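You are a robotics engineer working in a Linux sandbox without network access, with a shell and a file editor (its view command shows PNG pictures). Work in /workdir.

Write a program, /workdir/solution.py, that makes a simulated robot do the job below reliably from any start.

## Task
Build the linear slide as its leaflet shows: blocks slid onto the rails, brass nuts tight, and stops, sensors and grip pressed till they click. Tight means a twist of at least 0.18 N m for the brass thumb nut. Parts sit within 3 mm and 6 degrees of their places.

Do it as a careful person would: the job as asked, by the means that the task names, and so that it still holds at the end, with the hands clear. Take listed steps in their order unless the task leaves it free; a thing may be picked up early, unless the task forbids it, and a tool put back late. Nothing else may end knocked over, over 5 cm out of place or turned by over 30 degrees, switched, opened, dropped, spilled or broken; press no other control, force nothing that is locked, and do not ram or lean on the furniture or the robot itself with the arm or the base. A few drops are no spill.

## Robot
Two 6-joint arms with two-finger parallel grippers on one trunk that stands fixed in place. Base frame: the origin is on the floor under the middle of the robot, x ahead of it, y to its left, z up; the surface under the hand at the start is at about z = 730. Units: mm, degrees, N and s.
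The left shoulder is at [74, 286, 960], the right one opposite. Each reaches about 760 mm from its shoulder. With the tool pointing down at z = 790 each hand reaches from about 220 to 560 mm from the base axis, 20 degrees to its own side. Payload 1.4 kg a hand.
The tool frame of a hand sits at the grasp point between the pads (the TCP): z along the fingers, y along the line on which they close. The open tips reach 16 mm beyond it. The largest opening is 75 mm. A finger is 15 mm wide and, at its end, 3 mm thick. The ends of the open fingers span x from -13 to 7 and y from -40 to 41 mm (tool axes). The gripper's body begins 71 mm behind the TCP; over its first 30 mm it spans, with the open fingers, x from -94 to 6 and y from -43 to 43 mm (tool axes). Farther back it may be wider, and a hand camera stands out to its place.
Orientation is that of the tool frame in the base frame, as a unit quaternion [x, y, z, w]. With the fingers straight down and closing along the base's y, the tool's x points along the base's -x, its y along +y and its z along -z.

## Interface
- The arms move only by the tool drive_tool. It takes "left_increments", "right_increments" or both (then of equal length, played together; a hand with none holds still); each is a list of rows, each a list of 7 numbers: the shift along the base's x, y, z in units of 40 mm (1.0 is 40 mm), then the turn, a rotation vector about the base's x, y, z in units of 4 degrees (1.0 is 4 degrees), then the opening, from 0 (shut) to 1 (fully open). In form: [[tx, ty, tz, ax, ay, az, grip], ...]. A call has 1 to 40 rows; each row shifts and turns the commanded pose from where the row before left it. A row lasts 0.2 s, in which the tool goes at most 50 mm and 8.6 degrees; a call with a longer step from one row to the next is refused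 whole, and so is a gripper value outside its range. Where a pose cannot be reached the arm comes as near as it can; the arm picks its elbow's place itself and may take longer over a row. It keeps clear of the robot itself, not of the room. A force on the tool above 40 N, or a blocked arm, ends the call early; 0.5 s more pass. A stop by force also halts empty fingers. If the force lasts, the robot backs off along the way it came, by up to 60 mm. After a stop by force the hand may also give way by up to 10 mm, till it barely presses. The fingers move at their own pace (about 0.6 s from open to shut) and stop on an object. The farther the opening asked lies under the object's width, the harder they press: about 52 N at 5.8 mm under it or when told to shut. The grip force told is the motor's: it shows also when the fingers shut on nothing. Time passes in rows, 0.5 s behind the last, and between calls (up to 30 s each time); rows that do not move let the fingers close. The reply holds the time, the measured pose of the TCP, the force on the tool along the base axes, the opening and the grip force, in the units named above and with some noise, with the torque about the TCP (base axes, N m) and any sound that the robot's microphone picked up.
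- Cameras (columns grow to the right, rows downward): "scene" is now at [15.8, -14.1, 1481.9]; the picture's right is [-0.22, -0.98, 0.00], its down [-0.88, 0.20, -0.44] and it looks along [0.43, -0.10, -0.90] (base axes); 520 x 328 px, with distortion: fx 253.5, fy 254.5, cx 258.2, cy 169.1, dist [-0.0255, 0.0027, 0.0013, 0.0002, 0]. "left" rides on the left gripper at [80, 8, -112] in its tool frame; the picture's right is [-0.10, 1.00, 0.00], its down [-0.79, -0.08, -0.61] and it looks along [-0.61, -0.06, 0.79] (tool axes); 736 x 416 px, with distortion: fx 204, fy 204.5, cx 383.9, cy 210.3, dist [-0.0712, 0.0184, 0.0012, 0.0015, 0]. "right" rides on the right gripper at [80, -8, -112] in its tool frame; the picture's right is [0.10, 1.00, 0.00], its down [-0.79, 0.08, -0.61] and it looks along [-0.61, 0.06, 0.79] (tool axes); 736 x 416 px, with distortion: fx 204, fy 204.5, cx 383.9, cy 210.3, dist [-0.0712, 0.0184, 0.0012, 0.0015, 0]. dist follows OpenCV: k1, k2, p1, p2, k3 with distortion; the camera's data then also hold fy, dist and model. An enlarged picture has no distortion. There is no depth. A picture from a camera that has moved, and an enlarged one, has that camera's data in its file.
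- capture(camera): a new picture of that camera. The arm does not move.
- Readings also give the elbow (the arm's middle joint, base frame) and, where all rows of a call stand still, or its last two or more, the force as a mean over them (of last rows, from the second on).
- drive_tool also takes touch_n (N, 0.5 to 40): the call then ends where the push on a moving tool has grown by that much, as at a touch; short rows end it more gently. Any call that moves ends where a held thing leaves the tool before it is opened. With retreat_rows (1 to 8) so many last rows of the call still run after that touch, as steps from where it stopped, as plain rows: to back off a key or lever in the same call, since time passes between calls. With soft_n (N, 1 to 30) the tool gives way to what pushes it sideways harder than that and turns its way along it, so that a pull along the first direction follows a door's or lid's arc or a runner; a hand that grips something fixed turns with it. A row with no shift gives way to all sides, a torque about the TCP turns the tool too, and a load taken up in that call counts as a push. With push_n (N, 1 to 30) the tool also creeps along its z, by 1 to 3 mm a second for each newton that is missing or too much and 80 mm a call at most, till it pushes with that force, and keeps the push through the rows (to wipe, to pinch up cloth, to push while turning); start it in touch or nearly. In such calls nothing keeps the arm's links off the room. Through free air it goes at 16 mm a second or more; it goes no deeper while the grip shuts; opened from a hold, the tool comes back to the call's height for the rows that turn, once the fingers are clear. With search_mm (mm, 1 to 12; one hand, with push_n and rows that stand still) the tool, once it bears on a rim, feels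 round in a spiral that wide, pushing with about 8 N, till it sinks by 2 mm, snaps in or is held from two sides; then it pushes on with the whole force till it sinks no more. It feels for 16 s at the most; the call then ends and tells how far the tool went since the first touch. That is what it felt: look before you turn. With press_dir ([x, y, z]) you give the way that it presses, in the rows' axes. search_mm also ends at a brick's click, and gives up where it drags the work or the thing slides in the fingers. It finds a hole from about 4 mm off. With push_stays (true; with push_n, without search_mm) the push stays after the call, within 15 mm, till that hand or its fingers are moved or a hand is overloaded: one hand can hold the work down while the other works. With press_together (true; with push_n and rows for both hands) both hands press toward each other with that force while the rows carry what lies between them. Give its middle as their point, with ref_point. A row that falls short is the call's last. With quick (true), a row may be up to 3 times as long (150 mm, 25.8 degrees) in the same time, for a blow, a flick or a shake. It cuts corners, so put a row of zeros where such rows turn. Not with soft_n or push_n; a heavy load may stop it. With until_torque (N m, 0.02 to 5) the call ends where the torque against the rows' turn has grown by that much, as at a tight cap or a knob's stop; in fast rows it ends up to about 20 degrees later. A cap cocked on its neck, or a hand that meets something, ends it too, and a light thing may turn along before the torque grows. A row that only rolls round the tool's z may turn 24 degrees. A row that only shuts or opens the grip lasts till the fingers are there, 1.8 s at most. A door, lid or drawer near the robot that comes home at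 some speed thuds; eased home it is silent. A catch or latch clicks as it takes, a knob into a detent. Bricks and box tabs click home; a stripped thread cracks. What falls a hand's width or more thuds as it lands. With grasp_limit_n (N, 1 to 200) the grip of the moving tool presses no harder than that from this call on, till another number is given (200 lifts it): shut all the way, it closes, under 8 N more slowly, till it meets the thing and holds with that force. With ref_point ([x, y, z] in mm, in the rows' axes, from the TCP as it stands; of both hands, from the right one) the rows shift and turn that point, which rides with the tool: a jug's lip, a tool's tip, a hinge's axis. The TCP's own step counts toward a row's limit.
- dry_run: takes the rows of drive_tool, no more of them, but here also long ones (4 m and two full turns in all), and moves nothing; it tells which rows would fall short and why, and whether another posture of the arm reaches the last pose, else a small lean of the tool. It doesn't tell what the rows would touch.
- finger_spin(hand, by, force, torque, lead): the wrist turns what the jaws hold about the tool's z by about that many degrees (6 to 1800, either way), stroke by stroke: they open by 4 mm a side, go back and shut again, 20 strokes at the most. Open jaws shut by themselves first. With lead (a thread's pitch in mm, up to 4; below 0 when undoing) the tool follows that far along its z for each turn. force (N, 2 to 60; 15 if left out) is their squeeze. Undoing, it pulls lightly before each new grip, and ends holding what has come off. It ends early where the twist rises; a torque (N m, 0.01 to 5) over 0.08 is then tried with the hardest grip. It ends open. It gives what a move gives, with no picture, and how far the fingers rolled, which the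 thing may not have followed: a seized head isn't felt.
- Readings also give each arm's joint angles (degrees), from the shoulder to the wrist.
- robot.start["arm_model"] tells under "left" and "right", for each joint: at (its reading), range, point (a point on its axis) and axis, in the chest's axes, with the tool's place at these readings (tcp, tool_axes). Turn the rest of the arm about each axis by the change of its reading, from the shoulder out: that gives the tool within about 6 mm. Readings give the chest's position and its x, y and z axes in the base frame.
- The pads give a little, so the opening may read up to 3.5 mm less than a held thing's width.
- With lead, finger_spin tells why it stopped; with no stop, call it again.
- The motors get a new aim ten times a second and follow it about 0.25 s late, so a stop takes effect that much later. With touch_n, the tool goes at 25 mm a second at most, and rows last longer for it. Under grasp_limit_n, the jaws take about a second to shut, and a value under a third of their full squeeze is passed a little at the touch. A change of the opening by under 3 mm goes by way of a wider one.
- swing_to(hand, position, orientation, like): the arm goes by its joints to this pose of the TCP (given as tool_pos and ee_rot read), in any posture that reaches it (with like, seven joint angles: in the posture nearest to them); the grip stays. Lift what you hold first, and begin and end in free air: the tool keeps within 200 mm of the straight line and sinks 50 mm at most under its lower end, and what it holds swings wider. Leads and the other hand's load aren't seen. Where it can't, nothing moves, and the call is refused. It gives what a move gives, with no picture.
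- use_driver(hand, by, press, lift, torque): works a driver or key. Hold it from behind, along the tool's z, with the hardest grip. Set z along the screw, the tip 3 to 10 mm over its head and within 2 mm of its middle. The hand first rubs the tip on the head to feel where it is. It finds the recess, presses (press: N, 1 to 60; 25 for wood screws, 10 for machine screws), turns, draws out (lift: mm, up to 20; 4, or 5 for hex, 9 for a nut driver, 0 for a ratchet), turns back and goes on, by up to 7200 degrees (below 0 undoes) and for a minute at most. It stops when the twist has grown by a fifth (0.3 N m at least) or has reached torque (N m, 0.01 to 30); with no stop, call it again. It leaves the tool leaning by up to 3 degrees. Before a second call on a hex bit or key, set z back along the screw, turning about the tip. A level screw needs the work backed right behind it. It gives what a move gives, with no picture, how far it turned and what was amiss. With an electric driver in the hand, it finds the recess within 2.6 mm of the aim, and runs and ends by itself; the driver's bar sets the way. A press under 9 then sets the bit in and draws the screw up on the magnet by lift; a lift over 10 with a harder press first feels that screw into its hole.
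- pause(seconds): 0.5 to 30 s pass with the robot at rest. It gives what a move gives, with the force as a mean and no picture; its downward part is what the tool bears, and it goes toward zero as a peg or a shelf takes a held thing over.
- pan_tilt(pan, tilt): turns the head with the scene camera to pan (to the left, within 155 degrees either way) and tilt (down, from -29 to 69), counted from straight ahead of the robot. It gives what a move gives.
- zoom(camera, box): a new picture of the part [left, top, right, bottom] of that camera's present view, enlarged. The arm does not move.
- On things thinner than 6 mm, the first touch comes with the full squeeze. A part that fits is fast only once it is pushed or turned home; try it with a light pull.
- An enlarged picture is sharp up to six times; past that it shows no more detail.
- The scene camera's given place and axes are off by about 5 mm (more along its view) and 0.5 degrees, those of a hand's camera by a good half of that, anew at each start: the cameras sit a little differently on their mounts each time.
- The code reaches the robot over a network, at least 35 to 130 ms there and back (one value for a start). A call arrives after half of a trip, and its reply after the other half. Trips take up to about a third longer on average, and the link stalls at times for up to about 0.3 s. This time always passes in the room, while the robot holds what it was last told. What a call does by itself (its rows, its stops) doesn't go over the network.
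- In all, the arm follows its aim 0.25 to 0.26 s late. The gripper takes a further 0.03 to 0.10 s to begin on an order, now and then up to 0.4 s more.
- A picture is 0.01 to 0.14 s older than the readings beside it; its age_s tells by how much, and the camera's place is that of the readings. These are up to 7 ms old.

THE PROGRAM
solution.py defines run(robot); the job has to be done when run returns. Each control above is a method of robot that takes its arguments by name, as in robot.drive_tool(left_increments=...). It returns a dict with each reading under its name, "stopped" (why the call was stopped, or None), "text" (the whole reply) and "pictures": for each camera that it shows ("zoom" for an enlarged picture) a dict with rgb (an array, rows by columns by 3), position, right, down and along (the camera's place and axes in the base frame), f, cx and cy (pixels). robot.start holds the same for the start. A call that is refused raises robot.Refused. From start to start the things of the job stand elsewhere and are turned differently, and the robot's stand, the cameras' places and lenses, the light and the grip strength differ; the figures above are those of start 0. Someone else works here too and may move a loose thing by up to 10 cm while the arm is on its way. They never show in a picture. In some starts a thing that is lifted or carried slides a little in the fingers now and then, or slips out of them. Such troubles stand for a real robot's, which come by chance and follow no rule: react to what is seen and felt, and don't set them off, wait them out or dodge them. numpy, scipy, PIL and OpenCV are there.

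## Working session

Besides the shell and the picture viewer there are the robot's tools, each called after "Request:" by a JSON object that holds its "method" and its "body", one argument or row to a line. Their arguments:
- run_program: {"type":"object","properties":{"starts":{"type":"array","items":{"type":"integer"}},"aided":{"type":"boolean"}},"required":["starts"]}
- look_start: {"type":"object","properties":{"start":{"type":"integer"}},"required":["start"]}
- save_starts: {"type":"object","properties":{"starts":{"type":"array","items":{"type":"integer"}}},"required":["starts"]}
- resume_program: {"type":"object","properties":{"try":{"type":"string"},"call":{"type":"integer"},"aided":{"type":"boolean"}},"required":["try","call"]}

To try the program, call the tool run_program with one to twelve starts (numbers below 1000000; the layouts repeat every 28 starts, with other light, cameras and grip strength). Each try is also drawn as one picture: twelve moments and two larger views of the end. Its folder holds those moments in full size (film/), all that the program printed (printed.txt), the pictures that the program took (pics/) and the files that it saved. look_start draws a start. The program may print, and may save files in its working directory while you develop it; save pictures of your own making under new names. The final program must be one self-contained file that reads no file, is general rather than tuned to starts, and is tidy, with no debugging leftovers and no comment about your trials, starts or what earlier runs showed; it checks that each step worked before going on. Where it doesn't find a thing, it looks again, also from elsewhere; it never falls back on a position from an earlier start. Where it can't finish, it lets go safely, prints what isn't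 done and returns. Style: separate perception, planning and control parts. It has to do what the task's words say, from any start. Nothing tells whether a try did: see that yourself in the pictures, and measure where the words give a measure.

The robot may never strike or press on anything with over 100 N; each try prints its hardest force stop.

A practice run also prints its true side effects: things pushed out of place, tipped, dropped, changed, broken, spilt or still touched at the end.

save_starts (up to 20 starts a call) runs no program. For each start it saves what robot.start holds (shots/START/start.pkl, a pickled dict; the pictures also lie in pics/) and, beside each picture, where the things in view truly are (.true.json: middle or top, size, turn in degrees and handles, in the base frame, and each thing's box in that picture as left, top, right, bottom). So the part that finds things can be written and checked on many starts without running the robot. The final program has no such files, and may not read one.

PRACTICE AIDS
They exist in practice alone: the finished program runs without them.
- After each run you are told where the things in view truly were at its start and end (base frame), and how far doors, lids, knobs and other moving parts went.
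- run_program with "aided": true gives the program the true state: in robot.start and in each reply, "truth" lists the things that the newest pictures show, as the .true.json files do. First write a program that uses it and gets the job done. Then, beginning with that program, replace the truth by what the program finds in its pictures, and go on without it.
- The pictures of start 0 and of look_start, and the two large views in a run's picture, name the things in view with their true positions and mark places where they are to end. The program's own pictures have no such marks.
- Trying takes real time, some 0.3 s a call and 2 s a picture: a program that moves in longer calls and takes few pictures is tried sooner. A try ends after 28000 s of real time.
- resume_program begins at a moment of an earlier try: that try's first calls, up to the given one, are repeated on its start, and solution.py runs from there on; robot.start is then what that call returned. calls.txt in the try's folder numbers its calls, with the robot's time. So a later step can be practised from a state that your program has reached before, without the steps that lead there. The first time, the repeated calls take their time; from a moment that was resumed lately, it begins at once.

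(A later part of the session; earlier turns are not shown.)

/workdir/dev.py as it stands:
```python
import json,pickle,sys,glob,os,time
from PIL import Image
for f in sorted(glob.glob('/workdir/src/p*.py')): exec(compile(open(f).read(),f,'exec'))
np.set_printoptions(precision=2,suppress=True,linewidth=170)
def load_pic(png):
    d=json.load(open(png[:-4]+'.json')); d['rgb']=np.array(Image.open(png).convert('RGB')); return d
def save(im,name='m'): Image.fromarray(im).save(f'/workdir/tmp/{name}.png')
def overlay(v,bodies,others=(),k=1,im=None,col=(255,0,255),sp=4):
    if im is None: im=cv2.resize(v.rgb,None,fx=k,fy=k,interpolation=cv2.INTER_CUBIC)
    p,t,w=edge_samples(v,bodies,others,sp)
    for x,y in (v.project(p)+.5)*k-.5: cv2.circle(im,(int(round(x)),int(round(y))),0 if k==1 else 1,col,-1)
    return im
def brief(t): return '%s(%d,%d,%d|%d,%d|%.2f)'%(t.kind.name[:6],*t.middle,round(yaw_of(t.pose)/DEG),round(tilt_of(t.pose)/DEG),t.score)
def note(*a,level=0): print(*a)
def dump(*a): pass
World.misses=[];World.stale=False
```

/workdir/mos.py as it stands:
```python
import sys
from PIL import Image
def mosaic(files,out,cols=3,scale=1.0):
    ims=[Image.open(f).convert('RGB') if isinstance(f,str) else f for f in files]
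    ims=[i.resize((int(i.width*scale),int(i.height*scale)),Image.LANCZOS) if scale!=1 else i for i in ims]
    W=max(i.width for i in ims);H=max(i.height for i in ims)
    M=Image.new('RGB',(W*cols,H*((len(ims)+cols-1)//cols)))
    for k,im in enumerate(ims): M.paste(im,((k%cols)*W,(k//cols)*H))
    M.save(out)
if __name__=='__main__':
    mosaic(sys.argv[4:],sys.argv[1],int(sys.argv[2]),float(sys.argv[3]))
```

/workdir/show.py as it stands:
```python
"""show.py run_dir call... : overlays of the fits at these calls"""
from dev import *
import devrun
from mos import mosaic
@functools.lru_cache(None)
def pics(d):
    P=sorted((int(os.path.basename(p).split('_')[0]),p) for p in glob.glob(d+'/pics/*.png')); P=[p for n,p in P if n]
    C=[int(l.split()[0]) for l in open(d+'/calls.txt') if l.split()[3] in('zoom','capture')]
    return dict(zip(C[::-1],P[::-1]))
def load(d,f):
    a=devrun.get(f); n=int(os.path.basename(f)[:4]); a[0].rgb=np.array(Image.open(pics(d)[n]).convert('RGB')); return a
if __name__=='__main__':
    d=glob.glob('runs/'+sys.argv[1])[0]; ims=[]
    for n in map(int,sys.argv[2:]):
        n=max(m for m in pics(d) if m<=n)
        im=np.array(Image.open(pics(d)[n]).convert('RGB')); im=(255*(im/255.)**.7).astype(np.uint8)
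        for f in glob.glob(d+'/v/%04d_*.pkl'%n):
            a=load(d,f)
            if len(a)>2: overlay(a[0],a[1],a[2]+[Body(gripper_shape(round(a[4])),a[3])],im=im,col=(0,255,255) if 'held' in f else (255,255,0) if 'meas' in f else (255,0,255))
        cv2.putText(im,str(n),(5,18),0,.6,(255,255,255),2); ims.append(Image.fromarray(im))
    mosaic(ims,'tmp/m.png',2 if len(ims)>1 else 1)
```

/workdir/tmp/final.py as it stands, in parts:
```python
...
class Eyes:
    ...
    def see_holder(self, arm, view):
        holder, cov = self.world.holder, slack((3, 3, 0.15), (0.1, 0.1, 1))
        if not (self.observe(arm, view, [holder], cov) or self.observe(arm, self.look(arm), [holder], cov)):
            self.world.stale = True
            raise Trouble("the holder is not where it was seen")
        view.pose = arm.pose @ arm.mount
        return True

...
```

Request:
{"method": "run_program", "body": {
  "starts": [59,60,61,62,63,64,65,66,67,68,69,70]
}}

```text
start 59: the program ran to its end; ended at 2791 s after 1668 calls; force stops 0; side effects: none; picture: runs/044_start59/film.png
truly, at the start (base frame, mm): slide bed middle [505.0, 78.0, 742.0], turned -90.0 degrees; slide rail middle [379.0, 26.0, 737.0], turned -89.0 degrees; slide rail middle [310.0, 39.0, 737.0], turned -106.0 degrees; runner block middle [566.0, -180.0, 751.0], turned -83.0 degrees; runner block middle [723.0, -242.0, 751.0], turned -93.0 degrees; runner block middle [496.0, -133.0, 751.0], turned -95.0 degrees; runner block middle [628.0, -271.0, 751.0], turned -63.0 degrees; slide table middle [646.0, 382.0, 748.0], turned 39.0 degrees; white scale bar middle [422.0, 374.0, 737.0], turned 118.0 degrees; brass thumb nut middle [365.0, -130.0, 737.0], turned -23.0 degrees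; red end stop middle [456.0, -299.0, 753.0], turned 45.0 degrees; brass thumb nut middle [374.0, -182.0, 737.0], turned 55.0 degrees; red end stop middle [328.0, -279.0, 749.0], turned 89.0 degrees; brass thumb nut middle [299.0, -191.0, 737.0], turned 109.0 degrees; red end stop middle [377.0, -248.0, 749.0], turned -156.0 degrees; brass thumb nut middle [656.0, -179.0, 737.0], turned 34.0 degrees
truly, at the end (base frame, mm): slide bed middle [505.0, 78.0, 742.0], turned -90.0 degrees; slide rail middle [541.0, 78.0, 751.0], turned -90.0 degrees; slide rail middle [469.0, 78.0, 751.0], turned -90.0 degrees; runner block middle [541.0, 49.0, 767.0], turned -90.0 degrees; runner block middle [469.0, 50.0, 767.0], turned -89.0 degrees; runner block middle [542.0, 105.0, 767.0], turned -90.0 degrees; runner block middle [469.0, 108.0, 767.0], turned -89.0 degrees; slide table middle [505.0, 79.0, 786.0], turned 89.0 degrees; white scale bar middle [433.0, 78.0, 751.0], turned -90.0 degrees; brass thumb nut middle [469.0, 108.0, 783.0], turned 77.0 degrees; red end stop middle [469.0, 164.0, 755.0], turned 105.0 degrees; brass thumb nut middle [541.0, 49.0, 783.0], turned 87.0 degrees; red end stop middle [469.0, -8.0, 755.0], turned 119.0 degrees; brass thumb nut middle [542.0, 105.0, 783.0], turned -175.0 degrees; red end stop middle [541.0, 164.0, 755.0], turned -157.0 degrees; brass thumb nut middle [469.0, 50.0, 783.0], turned 69.0 degrees
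The slide is built.
calls 1668 sim 2791 real 3394

start 60: the program ran to its end; ended at 1980 s after 1172 calls; force stops 0; side effects: none; picture: runs/044_start60/film.png
truly, at the start (base frame, mm): slide bed middle [455.0, 128.0, 742.0], turned -90.0 degrees; slide rail middle [311.0, 114.0, 737.0], turned -86.0 degrees; slide rail middle [270.0, 67.0, 737.0], turned -88.0 degrees; runner block middle [582.0, -94.0, 751.0], turned -89.0 degrees; runner block middle [546.0, -195.0, 751.0], turned -78.0 degrees; runner block middle [486.0, -100.0, 751.0], turned -158.0 degrees; runner block middle [476.0, -215.0, 751.0], turned -93.0 degrees; slide table middle [504.0, 374.0, 748.0], turned -7.0 degrees; white scale bar middle [330.0, 433.0, 737.0], turned 118.0 degrees; brass thumb nut middle [309.0, -141.0, 737.0], turned -180.0 degrees; red end stop middle [584.0, 35.0, 749.0], turned -87.0 degrees; brass thumb nut middle [328.0, -48.0, 737.0], turned -115.0 degrees; red end stop middle [358.0, -202.0, 753.0], turned 156.0 degrees; brass thumb nut middle [280.0, -70.0, 737.0], turned 96.0 degrees; red end stop middle [695.0, -201.0, 749.0], turned 65.0 degrees; brass thumb nut middle [279.0, -191.0, 737.0], turned -23.0 degrees
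truly, at the end (base frame, mm): slide bed middle [455.0, 128.0, 742.0], turned -90.0 degrees; slide rail middle [420.0, 128.0, 751.0], turned -90.0 degrees; slide rail middle [491.0, 128.0, 751.0], turned -90.0 degrees; runner block middle [420.0, 98.0, 767.0], turned -90.0 degrees; runner block middle [419.0, 155.0, 767.0], turned -90.0 degrees; runner block middle [491.0, 158.0, 767.0], turned -90.0 degrees; runner block middle [492.0, 101.0, 767.0], turned -90.0 degrees; slide table middle [456.0, 128.0, 786.0], turned -89.0 degrees; white scale bar middle [383.0, 128.0, 751.0], turned -90.0 degrees; brass thumb nut middle [492.0, 101.0, 783.0], turned -114.0 degrees; red end stop middle [419.0, 214.0, 755.0], turned -116.0 degrees; brass thumb nut middle [419.0, 155.0, 783.0], turned -24.0 degrees; red end stop middle [491.0, 42.0, 755.0], turned -174.0 degrees; brass thumb nut middle [491.0, 158.0, 783.0], turned 172.0 degrees; red end stop middle [419.0, 42.0, 755.0], turned 50.0 degrees; brass thumb nut middle [420.0, 98.0, 783.0], turned 54.0 degrees
The slide is built.
calls 1172 sim 1980 real 2201

start 61: the program ran to its end; ended at 1162 s after 819 calls; force stops 0; side effects: none; picture: runs/044_start61/film.png
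truly, at the start (base frame, mm): slide bed middle [405.0, 28.0, 742.0], turned -90.0 degrees; slide rail middle [257.0, 1.0, 737.0], turned 88.0 degrees; slide rail middle [217.0, 36.0, 737.0], turned -91.0 degrees; runner block middle [498.0, -191.0, 751.0], turned -78.0 degrees; runner block middle [589.0, -285.0, 751.0], turned 59.0 degrees; runner block middle [409.0, -255.0, 751.0], turned 102.0 degrees; runner block middle [410.0, -341.0, 751.0], turned -78.0 degrees; slide table middle [261.0, 273.0, 748.0], turned 80.0 degrees; white scale bar middle [330.0, 429.0, 737.0], turned -9.0 degrees; brass thumb nut middle [185.0, -129.0, 737.0], turned 138.0 degrees; red end stop middle [484.0, -370.0, 749.0], turned 12.0 degrees; brass thumb nut middle [224.0, -237.0, 737.0], turned 10.0 degrees; red end stop middle [259.0, -163.0, 749.0], turned -177.0 degrees; brass thumb nut middle [194.0, -322.0, 737.0], turned -39.0 degrees; red end stop middle [173.0, -7.0, 749.0], turned 114.0 degrees; brass thumb nut middle [246.0, -305.0, 737.0], turned -118.0 degrees
truly, at the end (base frame, mm): slide bed middle [405.0, 28.0, 742.0], turned -90.0 degrees; slide rail middle [441.0, 28.0, 751.0], turned 90.0 degrees; slide rail middle [369.0, 28.0, 751.0], turned -90.0 degrees; runner block middle [370.0, 0.0, 767.0], turned -90.0 degrees; runner block middle [441.0, 56.0, 767.0], turned 90.0 degrees; runner block middle [370.0, 56.0, 767.0], turned -90.0 degrees; runner block middle [441.0, 0.0, 767.0], turned 90.0 degrees; slide table middle [261.0, 273.0, 748.0], turned 80.0 degrees; white scale bar middle [330.0, 429.0, 737.0], turned -9.0 degrees; brass thumb nut middle [185.0, -129.0, 737.0], turned 138.0 degrees; red end stop middle [441.0, -58.0, 755.0], turned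 57.0 degrees; brass thumb nut middle [224.0, -237.0, 737.0], turned 10.0 degrees; red end stop middle [441.0, 114.0, 755.0], turned -131.0 degrees; brass thumb nut middle [194.0, -322.0, 737.0], turned -39.0 degrees; brass thumb nut middle [246.0, -305.0, 737.0], turned -118.0 degrees; red end stop middle [369.0, 114.0, 755.0], turned -28.0 degrees
 "/workdir/src/p9_job.py", line 369, in run
    Job(robot).run()
    ~~~~~~~~~~~~~~^^
  File "/workdir/src/p9_job.py", line 361, in run
    action()
    ~~~~~~^^
  File "/workdir/src/p9_job.py", line 351, in build
    self.persist(functools.partial(self.advance, step), 12 + 2 * len(step.sites))
    ~~~~~~~~~~~~^^^^^^^^^^^^^^^^^^^^^^^^^^^^^^^^^^^^^^^^^^^^^^^^^^^^^^^^^^^^^^^^^
  File "/workdir/src/p9_job.py", line 330, in persist
    note("TROUBLE", trouble)  # dev
    ~~~~^^^^^^^^^^^^^^^^^^^^
  File "/workdir/devrun.py", line 46, in note
    if len(fails)>3: fails.clear(); raise RuntimeError('hopeless')
                                    ^^^^^^^^^^^^^^^^^^^^^^^^^^^^^^
RuntimeError: hopeless

calls 819 sim 1162 real 1315

start 62: the program ran to its end; ended at 2095 s after 1255 calls; force stops 0; side effects: none; picture: runs/044_start62/film.png
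truly, at the start (base frame, mm): slide bed middle [555.0, 78.0, 742.0], turned -90.0 degrees; slide rail middle [430.0, 133.0, 737.0], turned -85.0 degrees; slide rail middle [341.0, 188.0, 737.0], turned 82.0 degrees; runner block middle [560.0, -227.0, 751.0], turned 77.0 degrees; runner block middle [631.0, -262.0, 751.0], turned 63.0 degrees; runner block middle [427.0, -267.0, 751.0], turned -87.0 degrees; runner block middle [406.0, -116.0, 751.0], turned -129.0 degrees; slide table middle [648.0, 365.0, 748.0], turned 83.0 degrees; white scale bar middle [520.0, 371.0, 737.0], turned 104.0 degrees; brass thumb nut middle [379.0, 14.0, 737.0], turned -66.0 degrees; red end stop middle [626.0, -161.0, 749.0], turned 53.0 degrees; brass thumb nut middle [325.0, 44.0, 737.0], turned -160.0 degrees; red end stop middle [339.0, -307.0, 749.0], turned -5.0 degrees; brass thumb nut middle [430.0, -17.0, 737.0], turned 179.0 degrees; red end stop middle [725.0, -165.0, 749.0], turned 14.0 degrees; brass thumb nut middle [341.0, -181.0, 737.0], turned -60.0 degrees
truly, at the end (base frame, mm): slide bed middle [555.0, 78.0, 742.0], turned -90.0 degrees; slide rail middle [591.0, 78.0, 751.0], turned -90.0 degrees; slide rail middle [520.0, 78.0, 751.0], turned 90.0 degrees; runner block middle [519.0, 106.0, 767.0], turned -91.0 degrees; runner block middle [591.0, 50.0, 767.0], turned 90.0 degrees; runner block middle [520.0, 49.0, 767.0], turned -91.0 degrees; runner block middle [592.0, 108.0, 767.0], turned -90.0 degrees; slide table middle [555.0, 78.0, 786.0], turned 91.0 degrees; white scale bar middle [483.0, 78.0, 751.0], turned -90.0 degrees; brass thumb nut middle [519.0, 106.0, 783.0], turned -46.0 degrees; red end stop middle [591.0, -8.0, 755.0], turned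 68.0 degrees; brass thumb nut middle [591.0, 50.0, 783.0], turned -147.0 degrees; red end stop middle [519.0, 164.0, 755.0], turned 85.0 degrees; brass thumb nut middle [520.0, 49.0, 783.0], turned -139.0 degrees; red end stop middle [519.0, -8.0, 755.0], turned 59.0 degrees; brass thumb nut middle [592.0, 108.0, 783.0], turned -15.0 degrees
The slide is built.
calls 1255 sim 2095 real 2536

start 63: the program ran to its end; ended at 2152 s after 1249 calls; force stops 0; side effects: none; picture: runs/044_start63/film.png
truly, at the start (base frame, mm): slide bed middle [470.0, -83.0, 742.0], turned 88.0 degrees; slide rail middle [334.0, 24.0, 737.0], turned -91.0 degrees; slide rail middle [231.0, -1.0, 737.0], turned -94.0 degrees; runner block middle [732.0, -407.0, 751.0], turned -141.0 degrees; runner block middle [269.0, -387.0, 751.0], turned 128.0 degrees; runner block middle [532.0, -427.0, 751.0], turned 24.0 degrees; runner block middle [450.0, -417.0, 751.0], turned -99.0 degrees; slide table middle [629.0, 284.0, 748.0], turned -73.0 degrees; white scale bar middle [430.0, 241.0, 737.0], turned 106.0 degrees; brass thumb nut middle [665.0, -298.0, 737.0], turned 106.0 degrees; red end stop middle [284.0, -441.0, 749.0], turned -119.0 degrees; brass thumb nut middle [266.0, -196.0, 737.0], turned 130.0 degrees; red end stop middle [429.0, -306.0, 749.0], turned 72.0 degrees; brass thumb nut middle [329.0, -247.0, 737.0], turned -135.0 degrees; red end stop middle [516.0, -297.0, 749.0], turned -59.0 degrees; brass thumb nut middle [590.0, -302.0, 737.0], turned -110.0 degrees
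truly, at the end (base frame, mm): slide bed middle [470.0, -83.0, 742.0], turned 88.0 degrees; slide rail middle [505.0, -84.0, 751.0], turned -92.0 degrees; slide rail middle [434.0, -82.0, 751.0], turned -92.0 degrees; runner block middle [433.0, -110.0, 767.0], turned -93.0 degrees; runner block middle [435.0, -53.0, 767.0], turned -93.0 degrees; runner block middle [506.0, -56.0, 767.0], turned 87.0 degrees; runner block middle [504.0, -112.0, 767.0], turned 87.0 degrees; slide table middle [469.0, -83.0, 786.0], turned -92.0 degrees; white scale bar middle [542.0, -85.0, 751.0], turned 88.0 degrees; brass thumb nut middle [433.0, -110.0, 783.0], turned -76.0 degrees; red end stop middle [431.0, -168.0, 755.0], turned 178.0 degrees; brass thumb nut middle [504.0, -112.0, 783.0], turned 135.0 degrees; red end stop middle [503.0, -170.0, 755.0], turned 85.0 degrees; brass thumb nut middle [506.0, -56.0, 783.0], turned -90.0 degrees; red end stop middle [509.0, 2.0, 755.0], turned -31.0 degrees; brass thumb nut middle [435.0, -53.0, 783.0], turned -51.0 degrees
The slide is built.
calls 1249 sim 2152 real 2465

start 64: the program ran to its end; ended at 1984 s after 1140 calls; force stops 0; side effects: none; picture: runs/044_start64/film.png
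truly, at the start (base frame, mm): slide bed middle [405.0, -72.0, 742.0], turned -90.0 degrees; slide rail middle [267.0, -35.0, 737.0], turned -96.0 degrees; slide rail middle [202.0, -23.0, 737.0], turned 100.0 degrees; runner block middle [474.0, -295.0, 751.0], turned -102.0 degrees; runner block middle [479.0, -378.0, 751.0], turned 130.0 degrees; runner block middle [401.0, -323.0, 751.0], turned -77.0 degrees; runner block middle [558.0, -368.0, 751.0], turned -19.0 degrees; slide table middle [494.0, 270.0, 748.0], turned -82.0 degrees; white scale bar middle [284.0, 287.0, 737.0], turned 25.0 degrees; brass thumb nut middle [189.0, -293.0, 737.0], turned 55.0 degrees; red end stop middle [267.0, -186.0, 749.0], turned -89.0 degrees; brass thumb nut middle [234.0, -410.0, 737.0], turned 75.0 degrees; red end stop middle [631.0, -352.0, 749.0], turned 36.0 degrees; brass thumb nut middle [402.0, -400.0, 737.0], turned 61.0 degrees; red end stop middle [223.0, -348.0, 749.0], turned 70.0 degrees; brass thumb nut middle [223.0, -184.0, 737.0], turned -102.0 degrees
truly, at the end (base frame, mm): slide bed middle [405.0, -72.0, 742.0], turned -90.0 degrees; slide rail middle [441.0, -72.0, 751.0], turned -90.0 degrees; slide rail middle [369.0, -72.0, 751.0], turned 90.0 degrees; runner block middle [369.0, -102.0, 767.0], turned -91.0 degrees; runner block middle [441.0, -101.0, 767.0], turned -90.0 degrees; runner block middle [369.0, -46.0, 767.0], turned 90.0 degrees; runner block middle [441.0, -43.0, 767.0], turned 90.0 degrees; slide table middle [406.0, -73.0, 786.0], turned -90.0 degrees; white scale bar middle [332.0, -72.0, 751.0], turned -90.0 degrees; brass thumb nut middle [369.0, -102.0, 783.0], turned -168.0 degrees; red end stop middle [441.0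, 14.0, 755.0], turned -104.0 degrees; brass thumb nut middle [441.0, -101.0, 783.0], turned -106.0 degrees; red end stop middle [369.0, -158.0, 755.0], turned 51.0 degrees; brass thumb nut middle [441.0, -43.0, 783.0], turned -177.0 degrees; red end stop middle [369.0, 14.0, 755.0], turned -155.0 degrees; brass thumb nut middle [369.0, -46.0, 783.0], turned 5.0 degrees
The slide is built.
calls 1140 sim 1984 real 2191

start 65: the program ran to its end; ended at 2561 s after 1318 calls; force stops 0; side effects: none; picture: runs/044_start65/film.png
truly, at the start (base frame, mm): slide bed middle [455.0, -22.0, 742.0], turned -90.0 degrees; slide rail middle [333.0, -54.0, 737.0], turned -85.0 degrees; slide rail middle [256.0, -11.0, 737.0], turned 70.0 degrees; runner block middle [241.0, -176.0, 751.0], turned 176.0 degrees; runner block middle [522.0, -307.0, 751.0], turned 25.0 degrees; runner block middle [444.0, -237.0, 751.0], turned 89.0 degrees; runner block middle [465.0, -383.0, 751.0], turned 90.0 degrees; slide table middle [524.0, 323.0, 748.0], turned -136.0 degrees; white scale bar middle [336.0, 253.0, 737.0], turned 50.0 degrees; brass thumb nut middle [223.0, -243.0, 737.0], turned -26.0 degrees; brass thumb nut middle [274.0, -273.0, 737.0], turned 83.0 degrees; red end stop middle [293.0, -274.0, 742.0], turned -36.0 degrees; brass thumb nut middle [297.0, -341.0, 737.0], turned -11.0 degrees; red end stop middle [346.0, -370.0, 749.0], turned -122.0 degrees; brass thumb nut middle [231.0, -356.0, 737.0], turned -113.0 degrees; red end stop middle [643.0, -271.0, 749.0], turned -44.0 degrees
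truly, at the end (base frame, mm): slide bed middle [455.0, -22.0, 742.0], turned -90.0 degrees; slide rail middle [419.0, -22.0, 751.0], turned -90.0 degrees; slide rail middle [491.0, -22.0, 751.0], turned 90.0 degrees; runner block middle [419.0, -51.0, 767.0], turned -91.0 degrees; runner block middle [491.0, 8.0, 767.0], turned 89.0 degrees; runner block middle [419.0, 7.0, 767.0], turned 90.0 degrees; runner block middle [491.0, -50.0, 767.0], turned -90.0 degrees; slide table middle [455.0, -22.0, 786.0], turned -89.0 degrees; white scale bar middle [336.0, 253.0, 737.0], turned 50.0 degrees; brass thumb nut middle [419.0, -51.0, 783.0], turned 151.0 degrees; red end stop middle [491.0, -108.0, 755.0], turned 47.0 degrees; brass thumb nut middle [491.0, -50.0, 783.0], turned 98.0 degrees; red end stop middle [419.0, -108.0, 755.0], turned 30.0 degrees; brass thumb nut middle [491.0, 8.0, 783.0], turned 95.0 degrees; red end stop middle [491.0, 64.0, 755.0], turned -62.0 degrees; brass thumb nut middle [419.0, 7.0, 783.0], turned 20.0 degrees
Stopped: the blue sensor lies otherwise than it seemed
Not done: sensors, scale bar
calls 1318 sim 2561 real 2938

start 66: the program ran to its end; ended at 2090 s after 1227 calls; force stops 0; side effects: none; picture: runs/044_start66/film.png
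truly, at the start (base frame, mm): slide bed middle [405.0, 28.0, 742.0], turned -90.0 degrees; slide rail middle [277.0, 4.0, 737.0], turned -96.0 degrees; slide rail middle [215.0, 52.0, 737.0], turned -101.0 degrees; runner block middle [635.0, -312.0, 751.0], turned 41.0 degrees; runner block middle [247.0, -258.0, 751.0], turned 112.0 degrees; runner block middle [398.0, -236.0, 751.0], turned -92.0 degrees; runner block middle [265.0, -181.0, 751.0], turned 1.0 degrees; slide table middle [316.0, 350.0, 748.0], turned 61.0 degrees; white scale bar middle [307.0, 234.0, 737.0], turned 8.0 degrees; brass thumb nut middle [532.0, -184.0, 737.0], turned -72.0 degrees; red end stop middle [479.0, -243.0, 749.0], turned 177.0 degrees; brass thumb nut middle [193.0, -91.0, 737.0], turned 56.0 degrees; red end stop middle [549.0, -106.0, 749.0], turned -65.0 degrees; brass thumb nut middle [528.0, -295.0, 737.0], turned 157.0 degrees; red end stop middle [422.0, -339.0, 749.0], turned 178.0 degrees; brass thumb nut middle [463.0, -173.0, 737.0], turned 131.0 degrees
truly, at the end (base frame, mm): slide bed middle [405.0, 28.0, 742.0], turned -90.0 degrees; slide rail middle [442.0, 28.0, 751.0], turned -90.0 degrees; slide rail middle [369.0, 28.0, 751.0], turned -90.0 degrees; runner block middle [442.0, 58.0, 767.0], turned 89.0 degrees; runner block middle [370.0, -2.0, 767.0], turned -90.0 degrees; runner block middle [442.0, -1.0, 767.0], turned -90.0 degrees; runner block middle [369.0, 56.0, 767.0], turned 89.0 degrees; slide table middle [406.0, 28.0, 786.0], turned 91.0 degrees; white scale bar middle [333.0, 28.0, 751.0], turned -90.0 degrees; brass thumb nut middle [442.0, 58.0, 783.0], turned -8.0 degrees; red end stop middle [369.0, 114.0, 755.0], turned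 -137.0 degrees; brass thumb nut middle [370.0, -2.0, 783.0], turned -147.0 degrees; red end stop middle [369.0, -58.0, 755.0], turned -94.0 degrees; brass thumb nut middle [442.0, -1.0, 783.0], turned -158.0 degrees; red end stop middle [441.0, -58.0, 755.0], turned -152.0 degrees; brass thumb nut middle [369.0, 56.0, 783.0], turned -137.0 degrees
The slide is built.
calls 1227 sim 2090 real 2441

start 67: the program ran to its end; ended at 1953 s after 1140 calls; force stops 0; side effects: none; picture: runs/044_start67/film.png
truly, at the start (base frame, mm): slide bed middle [505.0, 128.0, 742.0], turned -90.0 degrees; slide rail middle [380.0, 111.0, 737.0], turned -96.0 degrees; slide rail middle [317.0, 136.0, 737.0], turned -91.0 degrees; runner block middle [713.0, -144.0, 751.0], turned -11.0 degrees; runner block middle [541.0, -281.0, 751.0], turned -46.0 degrees; runner block middle [365.0, -137.0, 751.0], turned 87.0 degrees; runner block middle [693.0, -264.0, 751.0], turned -132.0 degrees; slide table middle [684.0, 468.0, 748.0], turned 24.0 degrees; white scale bar middle [342.0, 535.0, 737.0], turned 171.0 degrees; brass thumb nut middle [289.0, -147.0, 737.0], turned -67.0 degrees; red end stop middle [268.0, 51.0, 749.0], turned 21.0 degrees; brass thumb nut middle [330.0, 4.0, 737.0], turned -90.0 degrees; red end stop middle [602.0, -122.0, 749.0], turned -118.0 degrees; brass thumb nut middle [279.0, -36.0, 737.0], turned -47.0 degrees; red end stop middle [597.0, -177.0, 749.0], turned -94.0 degrees; brass thumb nut middle [485.0, -154.0, 737.0], turned 123.0 degrees
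truly, at the end (base frame, mm): slide bed middle [505.0, 128.0, 742.0], turned -90.0 degrees; slide rail middle [469.0, 128.0, 751.0], turned -90.0 degrees; slide rail middle [541.0, 128.0, 751.0], turned -90.0 degrees; runner block middle [470.0, 100.0, 767.0], turned 90.0 degrees; runner block middle [541.0, 99.0, 767.0], turned 90.0 degrees; runner block middle [541.0, 156.0, 767.0], turned 89.0 degrees; runner block middle [469.0, 157.0, 767.0], turned -91.0 degrees; slide table middle [505.0, 127.0, 786.0], turned -91.0 degrees; white scale bar middle [433.0, 128.0, 751.0], turned -90.0 degrees; brass thumb nut middle [541.0, 99.0, 783.0], turned -5.0 degrees; red end stop middle [541.0, 214.0, 755.0], turned 65.0 degrees; brass thumb nut middle [541.0, 156.0, 783.0], turned -33.0 degrees; red end stop middle [469.0, 42.0, 755.0], turned -74.0 degrees; brass thumb nut middle [469.0, 157.0, 783.0], turned -15.0 degrees; red end stop middle [469.0, 214.0, 755.0], turned -49.0 degrees; brass thumb nut middle [470.0, 100.0, 783.0], turned -168.0 degrees
The slide is built.
calls 1140 sim 1952 real 2320

start 68: the program ran to its end; ended at 2114 s after 1274 calls; force stops 0; side effects: none; picture: runs/044_start68/film.png
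truly, at the start (base frame, mm): slide bed middle [505.0, 128.0, 742.0], turned -90.0 degrees; slide rail middle [377.0, 194.0, 737.0], turned -94.0 degrees; slide rail middle [319.0, 188.0, 737.0], turned -93.0 degrees; runner block middle [628.0, -93.0, 751.0], turned 83.0 degrees; runner block middle [678.0, -210.0, 751.0], turned -74.0 degrees; runner block middle [540.0, -112.0, 751.0], turned 62.0 degrees; runner block middle [509.0, -212.0, 751.0], turned -96.0 degrees; slide table middle [524.0, 402.0, 748.0], turned 1.0 degrees; white scale bar middle [422.0, 507.0, 737.0], turned -15.0 degrees; brass thumb nut middle [347.0, -126.0, 737.0], turned -37.0 degrees; red end stop middle [628.0, 110.0, 749.0], turned 38.0 degrees; brass thumb nut middle [302.0, -175.0, 737.0], turned -164.0 degrees; red end stop middle [361.0, -68.0, 749.0], turned 37.0 degrees; brass thumb nut middle [333.0, 5.0, 737.0], turned 25.0 degrees; red end stop middle [585.0, -246.0, 749.0], turned -116.0 degrees; brass thumb nut middle [283.0, -119.0, 737.0], turned -41.0 degrees
truly, at the end (base frame, mm): slide bed middle [505.0, 128.0, 742.0], turned -90.0 degrees; slide rail middle [469.0, 128.0, 751.0], turned -90.0 degrees; slide rail middle [541.0, 128.0, 751.0], turned -90.0 degrees; runner block middle [469.0, 157.0, 767.0], turned 89.0 degrees; runner block middle [470.0, 99.0, 767.0], turned -90.0 degrees; runner block middle [541.0, 157.0, 767.0], turned 89.0 degrees; runner block middle [541.0, 99.0, 767.0], turned -90.0 degrees; slide table middle [506.0, 128.0, 786.0], turned -89.0 degrees; white scale bar middle [432.0, 128.0, 751.0], turned -90.0 degrees; brass thumb nut middle [541.0, 99.0, 783.0], turned 11.0 degrees; red end stop middle [541.0, 42.0, 755.0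], turned -9.0 degrees; brass thumb nut middle [470.0, 99.0, 783.0], turned -79.0 degrees; red end stop middle [541.0, 214.0, 755.0], turned 83.0 degrees; brass thumb nut middle [469.0, 157.0, 783.0], turned 102.0 degrees; red end stop middle [469.0, 42.0, 755.0], turned -71.0 degrees; brass thumb nut middle [541.0, 157.0, 783.0], turned 61.0 degrees
The slide is built.
calls 1274 sim 2114 real 2325

start 69: the program ran to its end; ended at 2226 s after 1251 calls; force stops 0; side effects: none; picture: runs/044_start69/film.png
truly, at the start (base frame, mm): slide bed middle [405.0, -72.0, 742.0], turned -90.0 degrees; slide rail middle [185.0, -133.0, 737.0], turned 87.0 degrees; slide rail middle [230.0, -12.0, 737.0], turned -87.0 degrees; runner block middle [536.0, -476.0, 751.0], turned 143.0 degrees; runner block middle [521.0, -392.0, 751.0], turned 0.0 degrees; runner block middle [398.0, -294.0, 751.0], turned 98.0 degrees; runner block middle [186.0, -358.0, 751.0], turned -103.0 degrees; slide table middle [518.0, 279.0, 748.0], turned -95.0 degrees; white scale bar middle [351.0, 182.0, 737.0], turned -25.0 degrees; brass thumb nut middle [184.0, -295.0, 737.0], turned -169.0 degrees; red end stop middle [260.0, -254.0, 749.0], turned -137.0 degrees; brass thumb nut middle [253.0, -363.0, 737.0], turned -177.0 degrees; red end stop middle [453.0, -315.0, 749.0], turned -86.0 degrees; brass thumb nut middle [281.0, -421.0, 737.0], turned 113.0 degrees; red end stop middle [426.0, -400.0, 749.0], turned 93.0 degrees; brass thumb nut middle [224.0, -427.0, 737.0], turned 2.0 degrees
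truly, at the end (base frame, mm): slide bed middle [405.0, -72.0, 742.0], turned -90.0 degrees; slide rail middle [369.0, -72.0, 751.0], turned 90.0 degrees; slide rail middle [441.0, -72.0, 751.0], turned -90.0 degrees; runner block middle [441.0, -46.0, 767.0], turned 89.0 degrees; runner block middle [369.0, -42.0, 767.0], turned -91.0 degrees; runner block middle [368.0, -100.0, 767.0], turned -90.0 degrees; slide table middle [405.0, -72.0, 786.0], turned -92.0 degrees; white scale bar middle [351.0, 182.0, 737.0], turned -25.0 degrees; brass thumb nut middle [369.0, -42.0, 783.0], turned 58.0 degrees; red end stop middle [369.0, -158.0, 755.0], turned 178.0 degrees; brass thumb nut middle [440.0, -102.0, 784.0], turned 167.0 degrees; red end stop middle [441.0, -158.0, 755.0], turned -71.0 degrees; brass thumb nut middle [441.0, -46.0, 784.0], turned 74.0 degrees; red end stop middle [441.0, 14.0, 755.0], turned 152.0 degrees; brass thumb nut middle [293.0, -524.0, 743.0], turned 13.0 degrees; red end stop middle [369.0, 14.0, 755.0], turned 162.0 degrees
 "/workdir/src/p9_job.py", line 369, in run
    Job(robot).run()
    ~~~~~~~~~~~~~~^^
  File "/workdir/src/p9_job.py", line 361, in run
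    action()
    ~~~~~~^^
  File "/workdir/src/p9_job.py", line 351, in build
    self.persist(functools.partial(self.advance, step), 12 + 2 * len(step.sites))
    ~~~~~~~~~~~~^^^^^^^^^^^^^^^^^^^^^^^^^^^^^^^^^^^^^^^^^^^^^^^^^^^^^^^^^^^^^^^^^
  File "/workdir/src/p9_job.py", line 330, in persist
    note("TROUBLE", trouble)  # dev
    ~~~~^^^^^^^^^^^^^^^^^^^^
  File "/workdir/devrun.py", line 46, in note
    if len(fails)>3: fails.clear(); raise RuntimeError('hopeless')
                                    ^^^^^^^^^^^^^^^^^^^^^^^^^^^^^^
RuntimeError: hopeless

calls 1251 sim 2226 real 2223

start 70: the program ran to its end; ended at 2502 s after 1495 calls; force stops 0; side effects: none; picture: runs/044_start70/film.png
truly, at the start (base frame, mm): slide bed middle [505.0, 28.0, 742.0], turned -90.0 degrees; slide rail middle [388.0, 47.0, 737.0], turned -88.0 degrees; slide rail middle [286.0, 11.0, 737.0], turned -86.0 degrees; runner block middle [603.0, -365.0, 751.0], turned -173.0 degrees; runner block middle [574.0, -232.0, 751.0], turned 141.0 degrees; runner block middle [714.0, -238.0, 751.0], turned 40.0 degrees; runner block middle [500.0, -323.0, 751.0], turned 58.0 degrees; slide table middle [558.0, 381.0, 748.0], turned 139.0 degrees; white scale bar middle [353.0, 391.0, 737.0], turned -66.0 degrees; brass thumb nut middle [358.0, -212.0, 737.0], turned 167.0 degrees; red end stop middle [290.0, -173.0, 749.0], turned 63.0 degrees; brass thumb nut middle [273.0, -297.0, 737.0], turned 82.0 degrees; red end stop middle [552.0, -195.0, 742.0], turned -43.0 degrees; brass thumb nut middle [379.0, -280.0, 737.0], turned 91.0 degrees; red end stop middle [310.0, -245.0, 749.0], turned 93.0 degrees; brass thumb nut middle [323.0, -330.0, 737.0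], turned -31.0 degrees
truly, at the end (base frame, mm): slide bed middle [505.0, 28.0, 742.0], turned -90.0 degrees; slide rail middle [469.0, 29.0, 751.0], turned -90.0 degrees; slide rail middle [541.0, 29.0, 751.0], turned -90.0 degrees; runner block middle [541.0, -2.0, 767.0], turned -90.0 degrees; runner block middle [469.0, 57.0, 767.0], turned -90.0 degrees; runner block middle [469.0, -1.0, 767.0], turned 91.0 degrees; runner block middle [541.0, 57.0, 767.0], turned 89.0 degrees; slide table middle [505.0, 28.0, 786.0], turned 89.0 degrees; white scale bar middle [433.0, 28.0, 751.0], turned -90.0 degrees; brass thumb nut middle [541.0, 57.0, 783.0], turned -142.0 degrees; red end stop middle [541.0, -58.0, 755.0], turned 63.0 degrees; brass thumb nut middle [541.0, -2.0, 783.0], turned 131.0 degrees; red end stop middle [469.0, -58.0, 755.0], turned 46.0 degrees; brass thumb nut middle [469.0, 57.0, 783.0], turned 153.0 degrees; red end stop middle [469.0, 114.0, 755.0], turned 91.0 degrees; brass thumb nut middle [469.0, -1.0, 783.0], turned 77.0 degrees
The slide is built.
calls 1495 sim 2502 real 2998
```

```bash
cd /workdir && for s in 59 60 61 62 63 64 65 66 67 68 69 70; do echo "== $s: $(./L 044_start$s 0 9999 'TROUBLE|RAKE' | cut -d' ' -f1,3- | sed 's/TROUBLE //; s/the //g; s/ where it was seen//; s/ than it seemed//; s/ out of fingers//' | cut -c1-60 | head -16| tr '\n' ';')"; done
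```

```text
== 59: 165 block does not run onto its rail;
== 60: 616 stopped in row 18 (left hand): held thing left tool; com;
== 61: 457 stop was not caught between fingers;503 stop lies otherwise;562 stop is not;666 could not find a stop;717 could not find a stop;768 could not find a stop;
== 62: 38 rail slipped;
== 63: 380 stop lies otherwise;472 table is not;895 right arm fell short;
== 64: 174 block is not;185 block has slid in fingers;516 table slipped;
== 65: 216 block is not;1158 blue sensor lies otherwise;1170 could not bring left hand to its place;1175 blue sensor is not;1177 RAKE blue s(227,389,738|116,90|0.91) [-1.87 -29.94 0.];1181 blue sensor lies otherwise;1182 RAKE blue s(227,391,738|114,90|0.91) [24.34 -17.54 0.];1209 RAKE blue s(243,376,737|114,90|0.91) [-6.01 -54.67 0.];1215 blue sensor lies otherwise;1216 RAKE blue s(247,376,744|134,90|0.91) [12.85 -53.48 0.];1220 blue sensor lies otherwise;1221 RAKE blue s(243,378,740|113,90|0.91) [-3.46 -29.8 0.];1235 blue sensor did not go where it was pushed;1237 RAKE blue s(241,377,744|-66,91|0.72) [-3.03 -29.85 0.];1241 blue sensor lies otherwise;1242 RAKE blue s(243,379,740|-67,89|0.72) [-7.04 -54.55 0.];
== 66: 168 block is not;261 block is not;1135 RAKE yellow(165,184,742|118,0|0.88) [29.21 46.6 0.];1147 could not bring left hand to its place;1148 RAKE yellow(164,182,742|118,0|0.88) None;
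== 67: 296 block is not;
== 68: 105 stopped in row 5 (left hand): arm was blocked; commanded;
== 69: 49 RAKE rail(184,-126,737|87,0|0.90) [54.91 -3.21 0.];753 nut slipped;932 RAKE nut(322,-274,737|180,180|0.69) None;937 nut is not;950 RAKE nut(322,-274,737|180,180|0.70) None;955 nut is not;1049 could not find a nut;1095 could not find a nut;1106 RAKE nut(321,-275,737|180,180|0.70) None;1111 nut is not;1205 could not find a nut;
== 70: 287 block slipped;
```

```bash
cd /workdir && ./L 044_start61 0 720 'LEG|TROUBLE|RAKE|search.*\[.[a-z]|closed' | cut -c1-190 | grep -v 'closed 33\|closed 15' | head -40; python show.py 044_start61 449 452 455 459 556 562
```

```text
19 38 search left ['stop(178,-14,759|0,0|0.94)', 'nut(190,-135,737|0,0|0.93)']
25 47 LEG rail(262,-6,737|88,0|0.98) right site cost 1.0 hold [0. 0. 11.] y head 88 90 lean 15 15 [445.95 21.68 744.]
52 80 LEG rail(221,29,737|89,0|0.97) right site cost 3.3 hold [0. 0. 11.] y head 89 90 lean 15 15 [373.95 21.43 744.]
74 107 LEG block(595,-291,741|59,0|0.97) right site cost 3.4 hold [0. 0. 14.] y head 59 90 lean 40 40 [445.48 155.68 744.]
128 180 LEG block(416,-347,740|103,0|0.93) right site cost 1.2 hold [0. 0. 14.] y head -77 90 lean 10 10 [446.41 -112.32 744.]
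178 247 LEG block(415,-261,740|102,0|0.94) right site cost 2.0 hold [0. 0. 14.] y head -78 90 lean 25 25 [373.48 155.43 744.]
238 331 LEG block(503,-196,741|102,0|0.95) right site cost 1.3 hold [0. 0. 14.] y head 102 90 lean 10 10 [374.42 -112.57 744.]
389 500 LEG stop(264,-170,759|0,0|0.96) left site cost 0.3 hold [0. 0. 32.5] y head -75 -30 lean 15 15 [445.65 107.68 736.]
403 518 closed 22.10 24
416 535 LEG stop(490,-376,760|0,0|0.93) right site cost 0.3 hold [0. 0. 32.5] y head -15 30 lean 10 10 [446.25 -64.32 736.]
426 550 closed 22.40 24
445 573 LEG stop(178,-14,759|0,0|0.94) right site cost 9.8 hold [0. 0. 32.5] y head 0 165 lean -30 -30 [373.65 107.43 736.]
455 587 closed 0.00 24
457 590 TROUBLE the stop was not caught between the fingers
500 659 search right ['stop(406,-176,738|180,180|0.96)']
500 659 LEG stop(399,-167,760|0,0|0.90) right site cost 0.7 hold [0. 0. 32.5] y head -45 45 lean 15 15 [373.65 107.43 736.]
503 663 TROUBLE the stop lies otherwise than it seemed
504 665 LEG stop(406,-176,738|180,180|0.96) right ground cost 18.7 hold [0. 0. 27.5] y head 60 90 lean 40 -35 [260. -90.94 749.02]
514 680 closed 22.40 24
522 694 LEG stop(260,-118,741|0,90|0.96) right site cost 6.1 hold [0. 0. 32.5] y head 90 165 lean 45 -45 [373.65 107.43 736.]
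539 715 closed 22.10 24
559 740 LEG stop(409,-172,737|-180,180|0.90) right ground cost 15.6 hold [0. 0. 27.5] y head -60 90 lean -35 45 [260. -149.58 746.68]
562 751 TROUBLE the stop is not where it was seen
666 919 TROUBLE could not find a stop
717 1000 TROUBLE could not find a stop
```

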